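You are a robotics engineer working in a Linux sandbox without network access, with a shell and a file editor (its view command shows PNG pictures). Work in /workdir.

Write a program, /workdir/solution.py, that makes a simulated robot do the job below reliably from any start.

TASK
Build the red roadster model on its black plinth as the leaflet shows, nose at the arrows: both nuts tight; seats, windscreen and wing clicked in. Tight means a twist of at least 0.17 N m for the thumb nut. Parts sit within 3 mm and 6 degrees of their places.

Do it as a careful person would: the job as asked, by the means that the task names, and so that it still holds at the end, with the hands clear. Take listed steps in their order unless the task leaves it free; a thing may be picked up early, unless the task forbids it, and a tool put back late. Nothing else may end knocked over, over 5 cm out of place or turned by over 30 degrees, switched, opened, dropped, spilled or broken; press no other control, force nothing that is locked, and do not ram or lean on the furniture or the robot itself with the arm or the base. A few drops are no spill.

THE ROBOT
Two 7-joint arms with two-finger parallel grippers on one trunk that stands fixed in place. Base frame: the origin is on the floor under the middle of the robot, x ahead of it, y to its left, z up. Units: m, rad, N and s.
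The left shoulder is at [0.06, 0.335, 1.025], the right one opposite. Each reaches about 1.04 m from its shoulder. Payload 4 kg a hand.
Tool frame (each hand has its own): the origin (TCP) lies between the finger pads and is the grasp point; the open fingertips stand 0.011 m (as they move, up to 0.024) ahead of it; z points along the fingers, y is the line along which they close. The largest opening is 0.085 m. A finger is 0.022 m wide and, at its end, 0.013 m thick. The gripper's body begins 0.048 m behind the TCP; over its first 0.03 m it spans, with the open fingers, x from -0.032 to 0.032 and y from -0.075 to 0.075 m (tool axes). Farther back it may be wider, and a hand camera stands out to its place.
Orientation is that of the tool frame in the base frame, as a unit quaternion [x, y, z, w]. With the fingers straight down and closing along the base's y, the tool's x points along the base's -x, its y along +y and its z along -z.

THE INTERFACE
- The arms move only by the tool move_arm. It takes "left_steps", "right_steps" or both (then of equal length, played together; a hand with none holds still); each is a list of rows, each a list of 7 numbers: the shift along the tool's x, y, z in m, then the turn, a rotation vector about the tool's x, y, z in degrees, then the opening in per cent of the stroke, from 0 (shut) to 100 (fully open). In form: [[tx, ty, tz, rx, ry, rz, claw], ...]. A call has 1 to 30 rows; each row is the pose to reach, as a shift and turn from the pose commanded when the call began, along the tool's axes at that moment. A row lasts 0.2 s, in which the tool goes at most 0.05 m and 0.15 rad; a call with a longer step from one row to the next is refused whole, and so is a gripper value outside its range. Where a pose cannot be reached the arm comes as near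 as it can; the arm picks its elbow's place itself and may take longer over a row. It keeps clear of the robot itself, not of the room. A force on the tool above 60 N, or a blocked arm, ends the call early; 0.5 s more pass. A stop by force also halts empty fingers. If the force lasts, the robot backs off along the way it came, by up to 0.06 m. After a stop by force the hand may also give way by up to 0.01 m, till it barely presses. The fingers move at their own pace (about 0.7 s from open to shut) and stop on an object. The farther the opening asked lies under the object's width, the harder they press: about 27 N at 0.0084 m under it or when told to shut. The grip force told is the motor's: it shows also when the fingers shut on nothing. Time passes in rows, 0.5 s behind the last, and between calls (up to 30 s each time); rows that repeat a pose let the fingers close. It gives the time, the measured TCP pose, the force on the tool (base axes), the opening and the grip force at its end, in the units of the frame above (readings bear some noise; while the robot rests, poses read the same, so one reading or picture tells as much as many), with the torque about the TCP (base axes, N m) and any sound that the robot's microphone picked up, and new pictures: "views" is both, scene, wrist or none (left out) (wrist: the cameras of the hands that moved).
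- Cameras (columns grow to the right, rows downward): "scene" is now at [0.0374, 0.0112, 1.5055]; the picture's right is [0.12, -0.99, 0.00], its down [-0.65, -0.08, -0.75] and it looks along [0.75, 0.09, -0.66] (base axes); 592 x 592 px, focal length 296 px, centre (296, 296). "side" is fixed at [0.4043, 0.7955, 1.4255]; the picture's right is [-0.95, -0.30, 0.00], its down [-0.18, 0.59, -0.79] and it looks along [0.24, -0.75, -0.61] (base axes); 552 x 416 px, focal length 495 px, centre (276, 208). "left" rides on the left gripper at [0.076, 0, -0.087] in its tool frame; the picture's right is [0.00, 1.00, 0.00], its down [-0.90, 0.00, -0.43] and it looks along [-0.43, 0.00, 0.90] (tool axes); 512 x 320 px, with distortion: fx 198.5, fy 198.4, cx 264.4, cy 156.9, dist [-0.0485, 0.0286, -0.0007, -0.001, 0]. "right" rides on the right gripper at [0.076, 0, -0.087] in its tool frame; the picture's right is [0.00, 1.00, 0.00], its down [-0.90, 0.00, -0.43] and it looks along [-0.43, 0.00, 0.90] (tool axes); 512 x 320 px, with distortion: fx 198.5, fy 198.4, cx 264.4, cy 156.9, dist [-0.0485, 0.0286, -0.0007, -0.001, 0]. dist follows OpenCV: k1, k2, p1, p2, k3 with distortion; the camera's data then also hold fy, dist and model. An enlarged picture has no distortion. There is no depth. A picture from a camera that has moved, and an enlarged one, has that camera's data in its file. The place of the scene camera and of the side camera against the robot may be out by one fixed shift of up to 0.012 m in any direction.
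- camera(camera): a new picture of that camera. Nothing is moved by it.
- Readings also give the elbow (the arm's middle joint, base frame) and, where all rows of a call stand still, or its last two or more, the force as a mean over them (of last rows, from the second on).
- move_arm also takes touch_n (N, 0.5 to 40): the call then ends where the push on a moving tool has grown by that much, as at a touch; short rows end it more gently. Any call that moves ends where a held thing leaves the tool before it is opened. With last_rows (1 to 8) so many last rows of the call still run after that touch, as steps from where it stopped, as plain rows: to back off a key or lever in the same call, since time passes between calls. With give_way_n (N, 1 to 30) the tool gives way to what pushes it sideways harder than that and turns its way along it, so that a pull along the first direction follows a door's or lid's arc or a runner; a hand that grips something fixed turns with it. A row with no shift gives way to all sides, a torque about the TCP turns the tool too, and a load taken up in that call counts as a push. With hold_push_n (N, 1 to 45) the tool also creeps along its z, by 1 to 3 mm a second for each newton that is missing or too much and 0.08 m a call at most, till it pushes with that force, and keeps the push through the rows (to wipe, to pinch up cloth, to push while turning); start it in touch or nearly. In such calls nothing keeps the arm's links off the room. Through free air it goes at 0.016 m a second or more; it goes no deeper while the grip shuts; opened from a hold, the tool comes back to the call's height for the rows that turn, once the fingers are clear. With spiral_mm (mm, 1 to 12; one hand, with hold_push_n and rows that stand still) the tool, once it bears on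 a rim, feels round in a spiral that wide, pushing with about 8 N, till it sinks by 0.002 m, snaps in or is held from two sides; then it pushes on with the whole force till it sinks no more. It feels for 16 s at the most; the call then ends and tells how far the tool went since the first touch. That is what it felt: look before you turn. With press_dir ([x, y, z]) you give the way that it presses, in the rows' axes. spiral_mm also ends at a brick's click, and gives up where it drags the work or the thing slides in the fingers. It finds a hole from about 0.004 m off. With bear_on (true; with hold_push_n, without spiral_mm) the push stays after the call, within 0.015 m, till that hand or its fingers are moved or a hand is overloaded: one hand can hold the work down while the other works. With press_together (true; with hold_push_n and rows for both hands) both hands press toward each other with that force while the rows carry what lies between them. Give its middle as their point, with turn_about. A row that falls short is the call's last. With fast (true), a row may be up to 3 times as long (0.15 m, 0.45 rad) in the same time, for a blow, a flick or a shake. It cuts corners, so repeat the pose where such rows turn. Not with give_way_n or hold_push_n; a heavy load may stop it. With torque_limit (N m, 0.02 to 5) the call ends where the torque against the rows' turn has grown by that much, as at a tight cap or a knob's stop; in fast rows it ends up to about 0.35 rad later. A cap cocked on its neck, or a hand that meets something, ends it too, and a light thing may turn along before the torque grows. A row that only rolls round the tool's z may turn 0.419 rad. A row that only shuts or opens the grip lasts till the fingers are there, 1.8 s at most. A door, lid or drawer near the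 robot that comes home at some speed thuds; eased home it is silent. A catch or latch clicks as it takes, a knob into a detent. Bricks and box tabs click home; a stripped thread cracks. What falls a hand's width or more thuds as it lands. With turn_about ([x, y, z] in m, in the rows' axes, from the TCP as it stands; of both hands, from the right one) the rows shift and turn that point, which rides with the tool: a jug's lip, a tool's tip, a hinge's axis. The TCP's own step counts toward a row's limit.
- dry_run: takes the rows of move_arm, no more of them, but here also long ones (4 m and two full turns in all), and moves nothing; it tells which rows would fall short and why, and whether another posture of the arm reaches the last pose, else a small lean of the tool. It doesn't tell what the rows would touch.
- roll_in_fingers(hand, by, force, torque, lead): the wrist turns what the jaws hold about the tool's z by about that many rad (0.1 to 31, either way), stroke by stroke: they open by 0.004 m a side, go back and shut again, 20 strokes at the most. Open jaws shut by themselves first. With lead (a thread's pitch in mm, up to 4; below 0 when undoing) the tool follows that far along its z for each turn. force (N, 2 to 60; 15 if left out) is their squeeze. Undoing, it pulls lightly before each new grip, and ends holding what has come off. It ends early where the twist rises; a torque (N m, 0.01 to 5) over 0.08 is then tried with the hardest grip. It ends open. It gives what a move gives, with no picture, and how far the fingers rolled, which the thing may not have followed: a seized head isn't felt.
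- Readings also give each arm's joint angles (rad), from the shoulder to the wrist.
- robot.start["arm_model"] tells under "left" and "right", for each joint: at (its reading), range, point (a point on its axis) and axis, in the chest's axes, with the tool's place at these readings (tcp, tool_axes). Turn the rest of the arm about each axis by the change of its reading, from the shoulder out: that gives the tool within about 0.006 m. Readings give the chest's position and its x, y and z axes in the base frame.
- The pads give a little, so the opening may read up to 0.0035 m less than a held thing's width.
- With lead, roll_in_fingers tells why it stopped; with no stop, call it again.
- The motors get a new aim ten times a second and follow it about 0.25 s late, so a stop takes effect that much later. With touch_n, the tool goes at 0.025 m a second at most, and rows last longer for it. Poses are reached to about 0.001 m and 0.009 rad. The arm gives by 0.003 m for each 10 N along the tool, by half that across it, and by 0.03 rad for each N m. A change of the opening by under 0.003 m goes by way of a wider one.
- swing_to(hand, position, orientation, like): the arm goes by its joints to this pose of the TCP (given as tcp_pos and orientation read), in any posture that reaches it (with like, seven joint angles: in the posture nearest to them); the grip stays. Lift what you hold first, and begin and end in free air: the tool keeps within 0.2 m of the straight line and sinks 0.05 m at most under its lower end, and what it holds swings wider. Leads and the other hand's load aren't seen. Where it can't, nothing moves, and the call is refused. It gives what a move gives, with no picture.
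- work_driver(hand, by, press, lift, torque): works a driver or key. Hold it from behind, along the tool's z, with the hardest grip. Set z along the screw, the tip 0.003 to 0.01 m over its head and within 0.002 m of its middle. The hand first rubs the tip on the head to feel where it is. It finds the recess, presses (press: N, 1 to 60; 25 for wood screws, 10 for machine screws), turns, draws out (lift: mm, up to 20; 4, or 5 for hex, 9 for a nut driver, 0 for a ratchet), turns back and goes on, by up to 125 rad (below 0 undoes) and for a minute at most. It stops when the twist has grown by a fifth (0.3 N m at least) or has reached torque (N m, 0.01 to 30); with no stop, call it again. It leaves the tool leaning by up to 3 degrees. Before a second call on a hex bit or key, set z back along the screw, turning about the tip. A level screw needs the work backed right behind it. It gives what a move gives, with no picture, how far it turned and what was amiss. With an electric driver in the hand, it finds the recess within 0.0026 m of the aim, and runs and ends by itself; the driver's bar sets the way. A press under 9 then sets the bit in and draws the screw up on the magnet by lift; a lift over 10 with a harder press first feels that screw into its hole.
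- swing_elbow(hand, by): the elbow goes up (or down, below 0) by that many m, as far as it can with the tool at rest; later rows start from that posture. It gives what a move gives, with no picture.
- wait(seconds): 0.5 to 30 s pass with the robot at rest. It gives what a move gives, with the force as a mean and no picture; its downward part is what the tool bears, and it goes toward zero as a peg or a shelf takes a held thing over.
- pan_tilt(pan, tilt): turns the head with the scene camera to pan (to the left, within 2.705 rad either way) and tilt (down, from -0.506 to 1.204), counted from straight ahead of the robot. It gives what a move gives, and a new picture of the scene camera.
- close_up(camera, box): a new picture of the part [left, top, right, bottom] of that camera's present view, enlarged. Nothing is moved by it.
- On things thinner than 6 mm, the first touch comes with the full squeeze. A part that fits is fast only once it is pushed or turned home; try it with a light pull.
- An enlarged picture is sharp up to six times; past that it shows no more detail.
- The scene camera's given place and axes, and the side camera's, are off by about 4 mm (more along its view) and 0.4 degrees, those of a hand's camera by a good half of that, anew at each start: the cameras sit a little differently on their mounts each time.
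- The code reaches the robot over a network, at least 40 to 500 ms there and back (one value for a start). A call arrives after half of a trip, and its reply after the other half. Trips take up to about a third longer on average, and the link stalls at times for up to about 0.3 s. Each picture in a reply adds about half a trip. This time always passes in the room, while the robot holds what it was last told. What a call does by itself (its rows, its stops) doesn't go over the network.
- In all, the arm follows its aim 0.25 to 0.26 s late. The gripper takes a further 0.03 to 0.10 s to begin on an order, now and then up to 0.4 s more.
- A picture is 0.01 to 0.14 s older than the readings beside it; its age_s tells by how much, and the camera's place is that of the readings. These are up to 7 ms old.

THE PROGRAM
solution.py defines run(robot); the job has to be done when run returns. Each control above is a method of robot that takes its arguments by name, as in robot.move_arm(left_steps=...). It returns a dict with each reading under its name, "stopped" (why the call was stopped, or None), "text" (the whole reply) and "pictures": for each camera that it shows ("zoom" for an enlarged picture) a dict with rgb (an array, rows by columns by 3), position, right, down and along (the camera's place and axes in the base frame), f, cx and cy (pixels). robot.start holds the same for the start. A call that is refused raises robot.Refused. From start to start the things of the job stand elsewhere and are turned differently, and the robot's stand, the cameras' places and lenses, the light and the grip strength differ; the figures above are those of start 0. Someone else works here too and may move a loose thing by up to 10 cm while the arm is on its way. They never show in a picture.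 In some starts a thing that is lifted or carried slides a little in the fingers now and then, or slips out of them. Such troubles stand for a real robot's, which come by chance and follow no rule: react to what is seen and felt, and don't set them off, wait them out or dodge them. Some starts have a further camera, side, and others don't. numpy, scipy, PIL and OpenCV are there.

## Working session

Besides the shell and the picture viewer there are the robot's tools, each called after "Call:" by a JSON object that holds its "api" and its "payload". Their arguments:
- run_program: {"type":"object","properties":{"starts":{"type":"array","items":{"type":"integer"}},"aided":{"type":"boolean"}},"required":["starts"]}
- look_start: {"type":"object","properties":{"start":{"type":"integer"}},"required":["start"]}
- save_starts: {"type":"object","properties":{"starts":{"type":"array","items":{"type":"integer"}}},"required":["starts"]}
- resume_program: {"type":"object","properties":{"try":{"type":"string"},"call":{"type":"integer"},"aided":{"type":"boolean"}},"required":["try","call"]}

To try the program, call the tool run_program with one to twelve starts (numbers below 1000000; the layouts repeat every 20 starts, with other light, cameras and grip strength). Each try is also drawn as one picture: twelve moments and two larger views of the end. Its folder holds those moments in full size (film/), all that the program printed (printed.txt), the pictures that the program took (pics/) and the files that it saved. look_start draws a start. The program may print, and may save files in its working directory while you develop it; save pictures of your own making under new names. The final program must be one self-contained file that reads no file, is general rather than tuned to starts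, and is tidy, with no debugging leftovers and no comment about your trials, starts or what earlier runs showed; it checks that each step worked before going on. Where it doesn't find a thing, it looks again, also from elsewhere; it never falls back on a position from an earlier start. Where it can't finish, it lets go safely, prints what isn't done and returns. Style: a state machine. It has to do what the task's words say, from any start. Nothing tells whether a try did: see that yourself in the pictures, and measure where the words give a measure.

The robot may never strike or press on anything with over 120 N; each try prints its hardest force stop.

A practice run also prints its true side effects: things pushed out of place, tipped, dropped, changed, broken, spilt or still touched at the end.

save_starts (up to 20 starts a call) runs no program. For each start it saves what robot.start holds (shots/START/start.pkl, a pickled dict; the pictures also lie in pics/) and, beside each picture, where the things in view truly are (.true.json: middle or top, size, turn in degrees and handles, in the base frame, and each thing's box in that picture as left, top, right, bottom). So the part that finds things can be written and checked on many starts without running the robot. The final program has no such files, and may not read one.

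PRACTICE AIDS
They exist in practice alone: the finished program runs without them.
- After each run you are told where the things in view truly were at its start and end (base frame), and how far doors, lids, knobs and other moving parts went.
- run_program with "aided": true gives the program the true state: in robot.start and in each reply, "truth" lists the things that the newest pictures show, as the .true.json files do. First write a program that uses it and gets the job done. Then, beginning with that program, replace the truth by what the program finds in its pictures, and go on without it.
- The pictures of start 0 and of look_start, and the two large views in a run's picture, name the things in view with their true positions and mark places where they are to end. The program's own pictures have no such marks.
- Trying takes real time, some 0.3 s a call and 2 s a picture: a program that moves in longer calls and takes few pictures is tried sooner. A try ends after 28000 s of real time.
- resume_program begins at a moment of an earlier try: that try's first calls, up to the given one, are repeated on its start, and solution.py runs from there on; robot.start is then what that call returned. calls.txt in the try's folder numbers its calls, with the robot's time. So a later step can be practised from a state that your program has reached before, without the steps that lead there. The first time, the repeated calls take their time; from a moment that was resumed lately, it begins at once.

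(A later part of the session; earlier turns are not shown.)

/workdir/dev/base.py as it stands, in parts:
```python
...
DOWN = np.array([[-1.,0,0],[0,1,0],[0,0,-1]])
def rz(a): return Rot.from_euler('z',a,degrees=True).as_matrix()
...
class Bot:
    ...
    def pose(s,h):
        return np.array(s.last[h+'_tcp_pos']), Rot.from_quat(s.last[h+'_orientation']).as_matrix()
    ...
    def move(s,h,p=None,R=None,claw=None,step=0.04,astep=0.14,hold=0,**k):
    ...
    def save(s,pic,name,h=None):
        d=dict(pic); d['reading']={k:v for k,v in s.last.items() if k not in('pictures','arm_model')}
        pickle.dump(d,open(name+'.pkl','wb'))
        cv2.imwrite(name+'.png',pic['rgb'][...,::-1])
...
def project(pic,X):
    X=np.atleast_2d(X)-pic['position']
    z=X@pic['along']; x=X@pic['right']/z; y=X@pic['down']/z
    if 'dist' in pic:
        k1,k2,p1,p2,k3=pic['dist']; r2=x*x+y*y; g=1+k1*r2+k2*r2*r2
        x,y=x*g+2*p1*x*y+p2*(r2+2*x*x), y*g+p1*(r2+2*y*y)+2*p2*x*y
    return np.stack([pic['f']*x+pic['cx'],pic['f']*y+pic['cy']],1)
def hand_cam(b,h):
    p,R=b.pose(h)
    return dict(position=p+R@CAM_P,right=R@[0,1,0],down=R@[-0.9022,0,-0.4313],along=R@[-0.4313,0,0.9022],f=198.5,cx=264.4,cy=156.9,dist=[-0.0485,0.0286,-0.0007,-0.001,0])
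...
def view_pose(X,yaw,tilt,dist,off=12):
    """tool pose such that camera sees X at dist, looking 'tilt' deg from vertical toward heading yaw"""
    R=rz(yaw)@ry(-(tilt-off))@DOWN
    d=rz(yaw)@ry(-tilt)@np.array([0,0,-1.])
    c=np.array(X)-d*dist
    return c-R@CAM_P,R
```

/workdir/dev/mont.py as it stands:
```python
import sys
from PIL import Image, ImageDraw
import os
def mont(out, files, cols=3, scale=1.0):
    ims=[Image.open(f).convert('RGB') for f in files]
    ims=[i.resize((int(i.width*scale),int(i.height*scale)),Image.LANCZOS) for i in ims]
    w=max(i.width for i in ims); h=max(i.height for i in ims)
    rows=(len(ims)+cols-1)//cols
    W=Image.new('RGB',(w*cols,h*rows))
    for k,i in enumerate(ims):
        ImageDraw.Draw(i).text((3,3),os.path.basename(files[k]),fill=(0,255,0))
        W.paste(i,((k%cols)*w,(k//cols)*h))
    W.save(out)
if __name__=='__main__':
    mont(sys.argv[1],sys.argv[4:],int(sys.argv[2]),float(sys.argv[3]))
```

View /tmp/leaf.png

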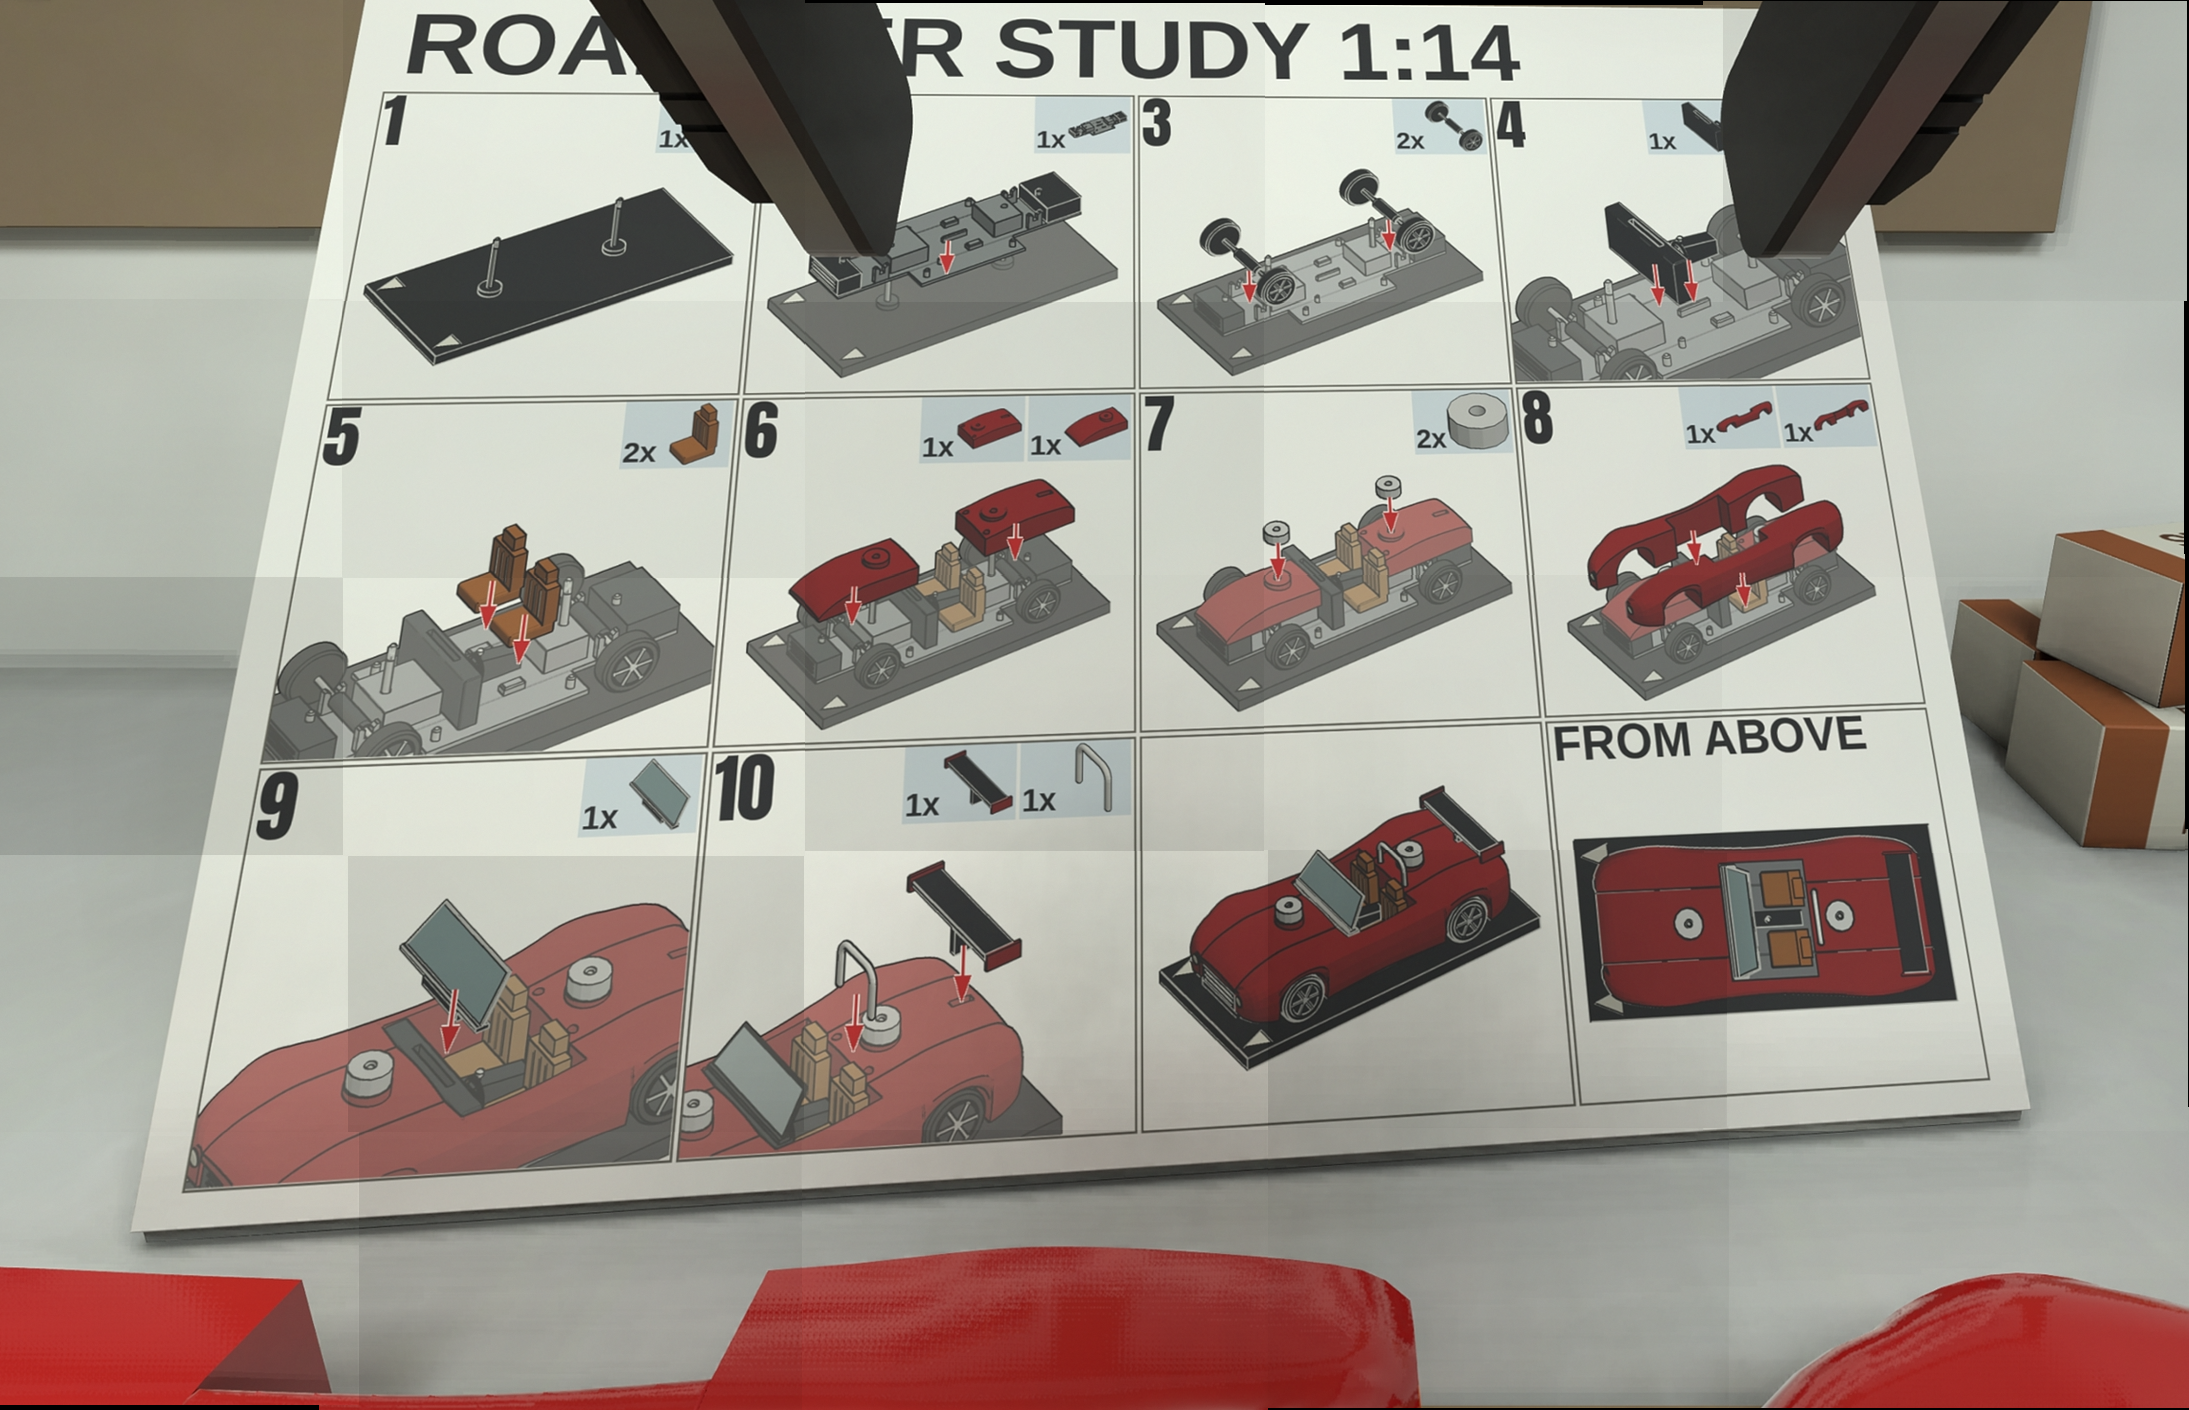

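```bash
cd /workdir; cat >> dev/base.py <<'EOF'

def tiles(b,h,pts,name,F=900):
    """mosaic of enlarged pictures that covers the given world points"""
    uv=project(hand_cam(b,h),pts)
    u0,v0=np.clip(uv.min(0),0,[512,320]); u1,v1=np.clip(uv.max(0),0,[512,320])
    w=int(512*198.5/F); hh=int(320*198.5/F)
    nu=max(1,int(np.ceil((u1-u0)/(w-4)))); nv=max(1,int(np.ceil((v1-v0)/(hh-4))))
    us=(u0+u1)/2+(np.arange(nu)-(nu-1)/2)*(w-4); vs=(v0+v1)/2+(np.arange(nv)-(nv-1)/2)*(hh-4)
    ps=[]
    for u in us:
        for v in vs:
            uu=int(np.clip(u-w/2,0,512-w)); vv=int(np.clip(v-hh/2,0,320-hh))
            ps.append(b.r.close_up(camera=h,box=[uu,vv,uu+w,vv+hh])['pictures']['zoom'])
    p=stitch(ps,F); b.save(p,name); return p
def stitch(ps,F):
    lo=np.min([[(0-p['cx'])/p['f'],(0-p['cy'])/p['f']] for p in ps],0)*F
    hi=np.max([[(p['rgb'].shape[1]-p['cx'])/p['f'],(p['rgb'].shape[0]-p['cy'])/p['f']] for p in ps],0)*F
    W,H=(hi-lo).astype(int); cx,cy=-lo
    out=np.zeros((H,W,3),np.uint8)
    for p in ps:
        s=F/p['f']
        # pixel centres at +0.5
        M=np.array([[s,0,cx-0.5-s*(p['cx']-0.5)],[0,s,cy-0.5-s*(p['cy']-0.5)]])
        w=cv2.warpAffine(p['rgb'],M,(W,H),flags=cv2.INTER_CUBIC,borderMode=cv2.BORDER_REPLICATE); m=cv2.warpAffine(np.ones(p['rgb'].shape[:2],np.uint8),M,(W,H),flags=cv2.INTER_NEAREST)
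        out[m>0]=w[m>0]
    q={k:np.mean([p[k] for p in ps],0) for k in('position','right','down','along')}
    q.update(rgb=out,f=F,cx=cx,cy=cy); return q
def boxpts(c,s,m=0.004):
    c=np.array(c); s=np.array(s)/2+m
    return np.array([c+s*[i,j,k] for i in(-1,1) for j in(-1,1) for k in(-1,1)])
def goto(b,h,p,R,yaw_from,yaw_to,zsafe=0.93):
    p0,R0=b.pose(h)
    if abs(yaw_to-yaw_from)>1 or np.linalg.norm(p0-p)>0.15:
        b.move(h,[p0[0],p0[1],max(p0[2],zsafe)],rz(yaw_from)@DOWN)
        n=int(np.ceil(abs(yaw_to-yaw_from)/120)) or 1
        for i in range(1,n+1):
            q=p0+(p-p0)*i/n; q[2]=max(zsafe,p[2])
            b.move(h,q,rz(yaw_from+(yaw_to-yaw_from)*i/n)@DOWN)
    o=b.move(h,p,R,hold=3)
    e=np.linalg.norm(b.pose(h)[0]-p)
    if e>0.004: print('short',h,p,e)
    return o
EOF
cat > solution.py <<'EOF'
import sys; sys.path.insert(0,'/workdir/dev')
from base import *
L={'pan_f':([0.743,0.125,0.764],[0.108,0.116,0.032]),'pan_m':([0.743,0.04,0.764],[0.108,0.1,0.032]),'pan_r':([0.743,-0.045,0.764],[0.108,0.116,0.032]),
'plinth_f':([0.60,0.13,0.775],[0.15,0.14,0.06]),'plinth_r':([0.60,-0.05,0.775],[0.15,0.14,0.06]),
'wheel':([0.606,0.394,0.77],[0.124,0.044,0.044]),'bonnet':([0.563,0.29,0.763],[0.056,0.11,0.03]),'deck':([0.656,0.29,0.763],[0.056,0.104,0.03]),
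'hoop':([0.746,0.29,0.768],[0.06,0.02,0.04])}
Rr={'console':([0.629,-0.21,0.761],[0.012,0.05,0.026]),'dash':([0.733,-0.176,0.769],[0.091,0.021,0.043]),'seat':([0.559,-0.185,0.774],[0.029,0.037,0.053]),
'nut':([0.618,-0.32,0.753],[0.025,0.025,0.011]),'screen':([0.733,-0.246,0.766],[0.09,0.022,0.037]),'wing':([0.733,-0.315,0.765],[0.101,0.026,0.033])}
def run(robot):
    b=Bot(robot)
    b.move('right',[0.5,-0.45,1.05],DOWN)
    for h,parts,views in(('left',L,[(0,0),(0,50),(90,45),(180,0),(270,45)]),('right',Rr,[(0,0),(0,50),(-90,50),(-180,0),(-180,40),(-270,50)])):
        y=0
        for yaw,tilt in views:
            for n,(c,s) in parts.items():
                dist=0.175 if tilt==0 else 0.2
                p,R=view_pose(c,yaw,tilt,dist,off=0 if tilt==0 else 12)
                if tilt==0: p=p-rz(yaw)@[0.02,0,0]
                p[2]=max(p[2],0.85)
                goto(b,h,p,R,y,yaw); y=yaw
                tiles(b,h,boxpts(c,s),f'{n}_{yaw}_{tilt}',F=900 if h=='left' else 1150)
        goto(b,h,np.array([0.5,0.45*(1 if h=='left' else -1),1.05]),DOWN,y,0)
EOF
```

```text
(no output)
```

Call:
{"api": "run_program", "payload": {"starts": [0], "aided": true}}

```text
start 0: the program ran to its end; ended at 370 s after 460 calls; force stops 0; side effects: none; picture: runs/004_start0/film.png
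truly, at the start (base frame, m): model floor pan middle [0.743, 0.04, 0.764], turned -90.0 degrees; model wheel set middle [0.606, 0.394, 0.77], turned -90.0 degrees; model wheel set middle [0.766, 0.394, 0.77], turned -90.0 degrees; model centre console middle [0.629, -0.21, 0.761], turned -90.0 degrees; model dashboard middle [0.733, -0.176, 0.769], turned -90.0 degrees; model bonnet middle [0.563, 0.29, 0.763], turned -90.0 degrees; model rear deck middle [0.656, 0.29, 0.763], turned -90.0 degrees; left model flank middle [0.836, 0.208, 0.773], turned -90.0 degrees; right model flank middle [0.838, -0.128, 0.773], turned -90.0 degrees; model roll hoop middle [0.746, 0.29, 0.768], turned -90.0 degrees; model seat middle [0.559, -0.185, 0.774], turned -90.0 degrees; model seat middle [0.559, -0.253, 0.774], turned -90.0 degrees; thumb nut middle [0.556, -0.32, 0.753], turned -90.0 degrees; thumb nut middle [0.618, -0.32, 0.753], turned -90.0 degrees; model windscreen middle [0.733, -0.246, 0.766], turned -90.0 degrees; model rear wing middle [0.733, -0.315, 0.765], turned -90.0 degrees
truly, at the end (base frame, m): model floor pan middle [0.743, 0.04, 0.764], turned -90.0 degrees; model wheel set middle [0.606, 0.394, 0.77], turned -90.0 degrees; model wheel set middle [0.766, 0.394, 0.77], turned -90.0 degrees; model centre console middle [0.629, -0.21, 0.761], turned -90.0 degrees; model dashboard middle [0.733, -0.176, 0.769], turned -90.0 degrees; model bonnet middle [0.563, 0.29, 0.763], turned -90.0 degrees; model rear deck middle [0.656, 0.29, 0.763], turned -90.0 degrees; left model flank middle [0.836, 0.208, 0.773], turned -90.0 degrees; right model flank middle [0.838, -0.128, 0.773], turned -90.0 degrees; model roll hoop middle [0.746, 0.29, 0.768],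 turned -90.0 degrees; model seat middle [0.559, -0.185, 0.774], turned -90.0 degrees; model seat middle [0.559, -0.253, 0.774], turned -90.0 degrees; thumb nut middle [0.556, -0.32, 0.753], turned -90.0 degrees; thumb nut middle [0.618, -0.32, 0.753], turned -90.0 degrees; model windscreen middle [0.733, -0.246, 0.766], turned -90.0 degrees; model rear wing middle [0.733, -0.315, 0.765], turned -90.0 degrees
short left [0.799 0.125 0.852] 0.11658417559857764
short left [0.799 0.04  0.852] 0.13681085483250213
short left [ 0.799 -0.045  0.852] 0.19258540962388607
short left [0.802 0.29  0.856] 0.024113481706298557
short left [0.743      0.0947012  0.87384958] 0.06100497768756024
short left [0.743      0.0097012  0.87384958] 0.12175104384250658
short left [ 0.743      -0.0752988   0.87384958] 0.19832221156793853
short left [ 0.6        -0.0802988   0.88484958] 0.031664619768712994
short left [ 0.687 -0.045  0.852] 0.010178899744078424
short left [ 0.544 -0.05   0.863] 0.004159326868617044
short right [ 0.789 -0.176  0.857] 0.022203828498707053
short right [ 0.789 -0.246  0.854] 0.013250660360902682
short right [ 0.789 -0.315  0.853] 0.02246819974986868
short right [ 0.733      -0.13624248  0.87579086] 0.047548311985174244
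short right [ 0.733      -0.20624248  0.87279086] 0.011805198059271367
short right [ 0.64960948 -0.21        0.87307229] 0.02215600963210879
short right [ 0.75360948 -0.176       0.88107229] 0.11262751007724595
short right [ 0.75360948 -0.246       0.87807229] 0.13941349314826207
short right [ 0.75360948 -0.315       0.87707229] 0.11658455514013429
```

```bash
cd /workdir; ls runs; cat runs/004*/printed.txt
```

```text
002_start0
003_start0
004_start0
short left [0.799 0.125 0.852] 0.11658417559857764
short left [0.799 0.04  0.852] 0.13681085483250213
short left [ 0.799 -0.045  0.852] 0.19258540962388607
short left [0.802 0.29  0.856] 0.024113481706298557
short left [0.743      0.0947012  0.87384958] 0.06100497768756024
short left [0.743      0.0097012  0.87384958] 0.12175104384250658
short left [ 0.743      -0.0752988   0.87384958] 0.19832221156793853
short left [ 0.6        -0.0802988   0.88484958] 0.031664619768712994
short left [ 0.687 -0.045  0.852] 0.010178899744078424
short left [ 0.544 -0.05   0.863] 0.004159326868617044
short right [ 0.789 -0.176  0.857] 0.022203828498707053
short right [ 0.789 -0.246  0.854] 0.013250660360902682
short right [ 0.789 -0.315  0.853] 0.02246819974986868
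short right [ 0.733      -0.13624248  0.87579086] 0.047548311985174244
short right [ 0.733      -0.20624248  0.87279086] 0.011805198059271367
short right [ 0.64960948 -0.21        0.87307229] 0.02215600963210879
short right [ 0.75360948 -0.176       0.88107229] 0.11262751007724595
short right [ 0.75360948 -0.246       0.87807229] 0.13941349314826207
short right [ 0.75360948 -0.315       0.87707229] 0.11658455514013429
```

```bash
cd /workdir/runs/004_start0; python3 -c "
from PIL import Image; import glob
for f in sorted(glob.glob('*.png')): print(f,Image.open(f).size,end='; ')"; python3 ../../dev/mont.py /tmp/m.png 2 0.9 pan_f_0_0.png pan_m_0_0.png pan_r_0_0.png pan_m_0_50.png
```

```text
bonnet_0_0.png (1024, 630); bonnet_0_50.png (1022, 628); bonnet_180_0.png (1024, 629); bonnet_270_45.png (522, 627); bonnet_90_45.png (523, 627); console_-180_0.png (519, 324); console_-180_40.png (514, 321); console_-270_50.png (521, 622); console_-90_50.png (521, 622); console_0_0.png (519, 324); console_0_50.png (516, 322); dash_-180_0.png (528, 927); dash_-180_40.png (1409, 606); dash_-270_50.png (1018, 624); dash_-90_50.png (1020, 629); dash_0_0.png (525, 923); dash_0_50.png (527, 924); deck_0_0.png (1024, 629); deck_0_50.png (1022, 628); deck_180_0.png (1025, 630); deck_270_45.png (522, 627); deck_90_45.png (521, 626); film.png (1280, 1000); hoop_0_0.png (518, 624); hoop_0_50.png (521, 625); hoop_180_0.png (523, 627); hoop_270_45.png (514, 321); hoop_90_45.png (514, 321); nut_-180_0.png (519, 324); nut_-180_40.png (516, 322); nut_-270_50.png (516, 322); nut_-90_50.png (516, 322); nut_0_0.png (519, 324); nut_0_50.png (516, 322); pan_f_0_0.png (516, 623); pan_f_0_50.png (1023, 629); pan_f_180_0.png (1024, 837); pan_f_270_45.png (1024, 629); pan_f_90_45.png (1020, 628); pan_m_0_0.png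 (519, 627); pan_m_0_50.png (1023, 629); pan_m_180_0.png (1024, 837); pan_m_270_45.png (1023, 629); pan_m_90_45.png (1023, 581); pan_r_0_0.png (1011, 628); pan_r_0_50.png (1024, 629); pan_r_180_0.png (1024, 833); pan_r_270_45.png (1024, 629); pan_r_90_45.png (1024, 329); plinth_f_0_0.png (1520, 900); plinth_f_0_50.png (1520, 867); plinth_f_180_0.png (1520, 913); plinth_f_270_45.png (1520, 895); plinth_f_90_45.png (1520, 895); plinth_r_0_0.png (1520, 904); plinth_r_0_50.png (1520, 867); plinth_r_180_0.png (1520, 918); plinth_r_270_45.png (1520, 881); plinth_r_90_45.png (1023, 934); screen_-180_0.png (528, 927); screen_-180_40.png (1290, 498); screen_-270_50.png (1018, 624); screen_-90_50.png (1018, 625); screen_0_0.png (527, 924); screen_0_50.png (527, 924); seat_-180_0.png (524, 625); seat_-180_40.png (520, 621); seat_-270_50.png (520, 621); seat_-90_50.png (520, 621); seat_0_0.png (524, 625); seat_0_50.png (520, 621); wheel_0_0.png (525, 863); wheel_0_50.png (525, 890); wheel_180_0.png (525, 858); wheel_270_45.png (1022, 629); wheel_90_45.png (1022, 628); wing_-180_0.png (527, 1078); wing_-180_40.png (2862, 528); wing_-270_50.png (1018, 624); wing_-90_50.png (1018, 625); wing_0_0.png (527, 926); wing_0_50.png (527, 924); 
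```

View /tmp/m.png

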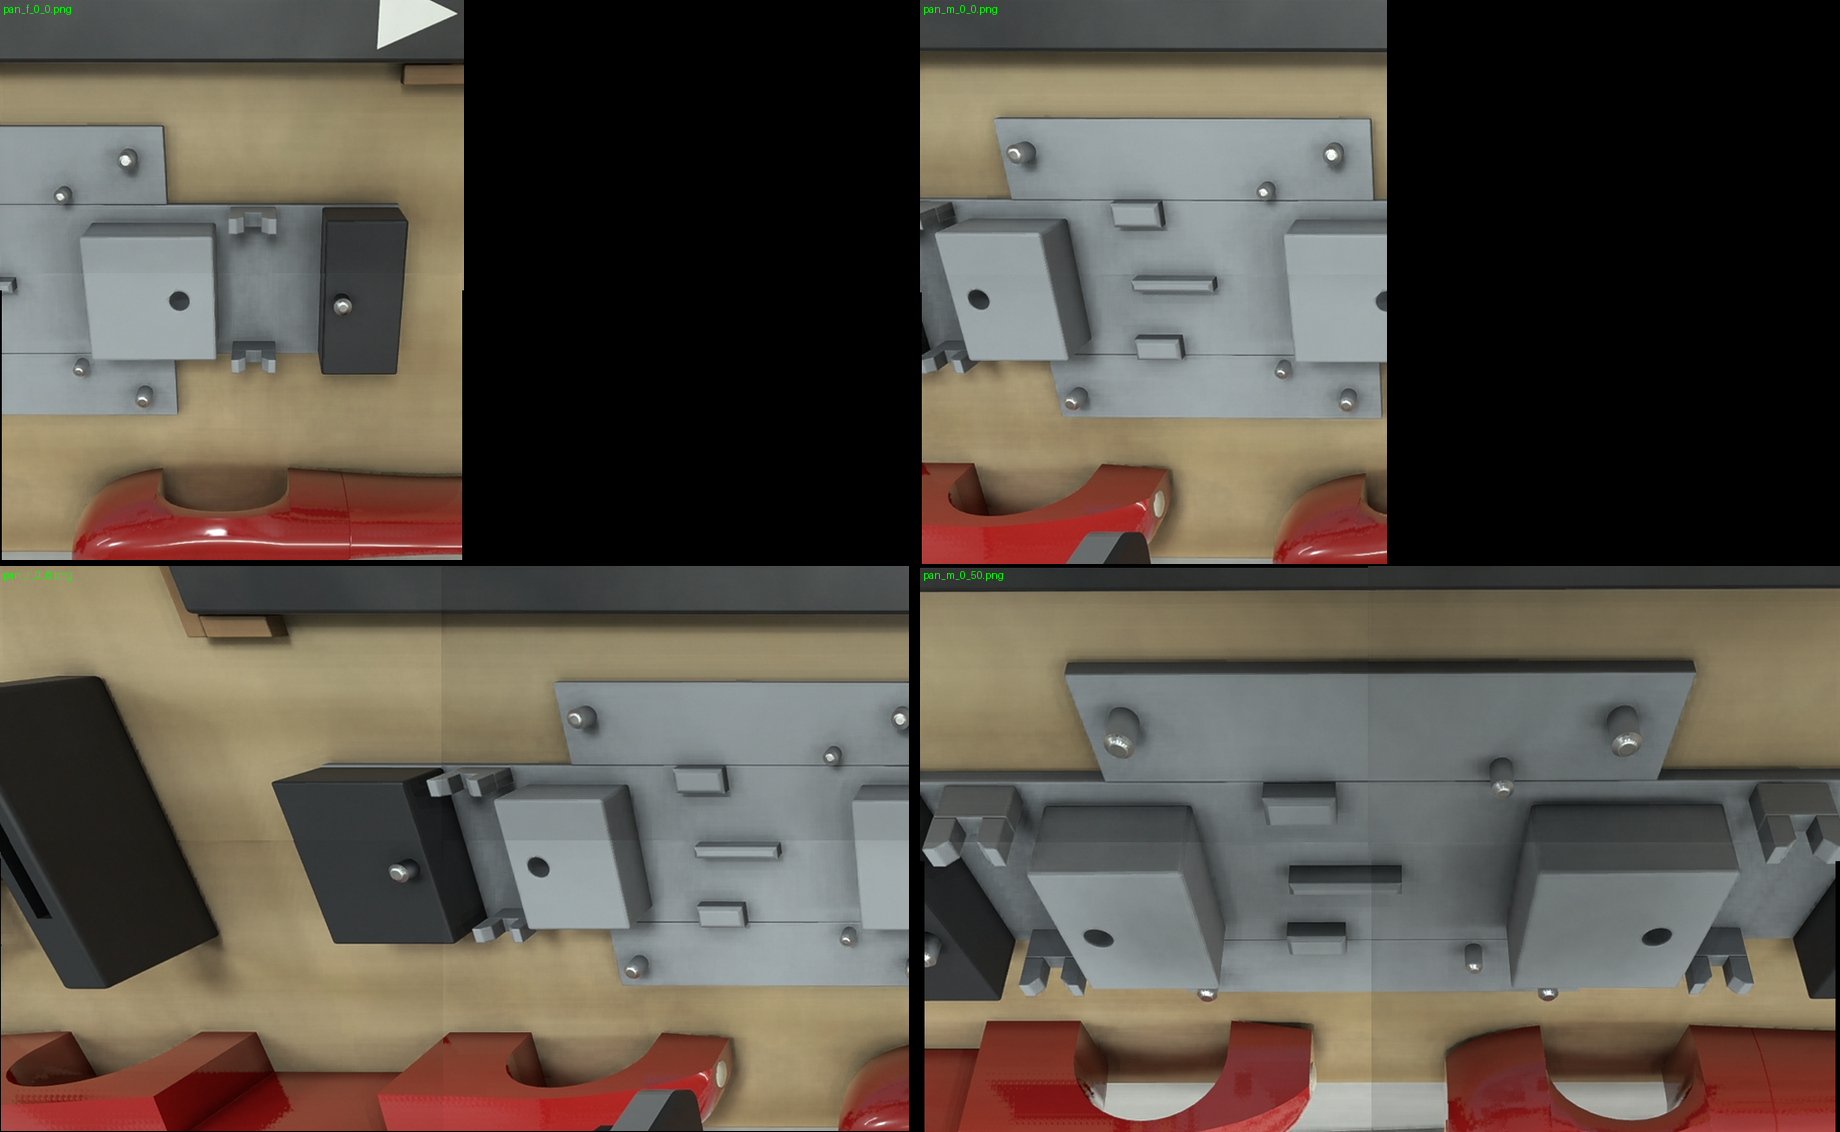

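```bash
cd /workdir/runs/004_start0; M="python3 ../../dev/mont.py"; $M /tmp/m1.png 2 0.9 pan_f_180_0.png pan_r_180_0.png pan_f_270_45.png pan_r_90_45.png;  $M /tmp/m2.png 2 0.6 plinth_f_0_0.png plinth_f_0_50.png plinth_r_0_50.png plinth_f_270_45.png; $M /tmp/m3.png 2 0.9 bonnet_0_0.png bonnet_0_50.png deck_0_0.png deck_0_50.png;  $M /tmp/m4.png 4 0.9 bonnet_90_45.png bonnet_270_45.png deck_90_45.png deck_270_45.png hoop_0_0.png hoop_0_50.png hoop_90_45.png hoop_270_45.png
```

```text
(no output)
```

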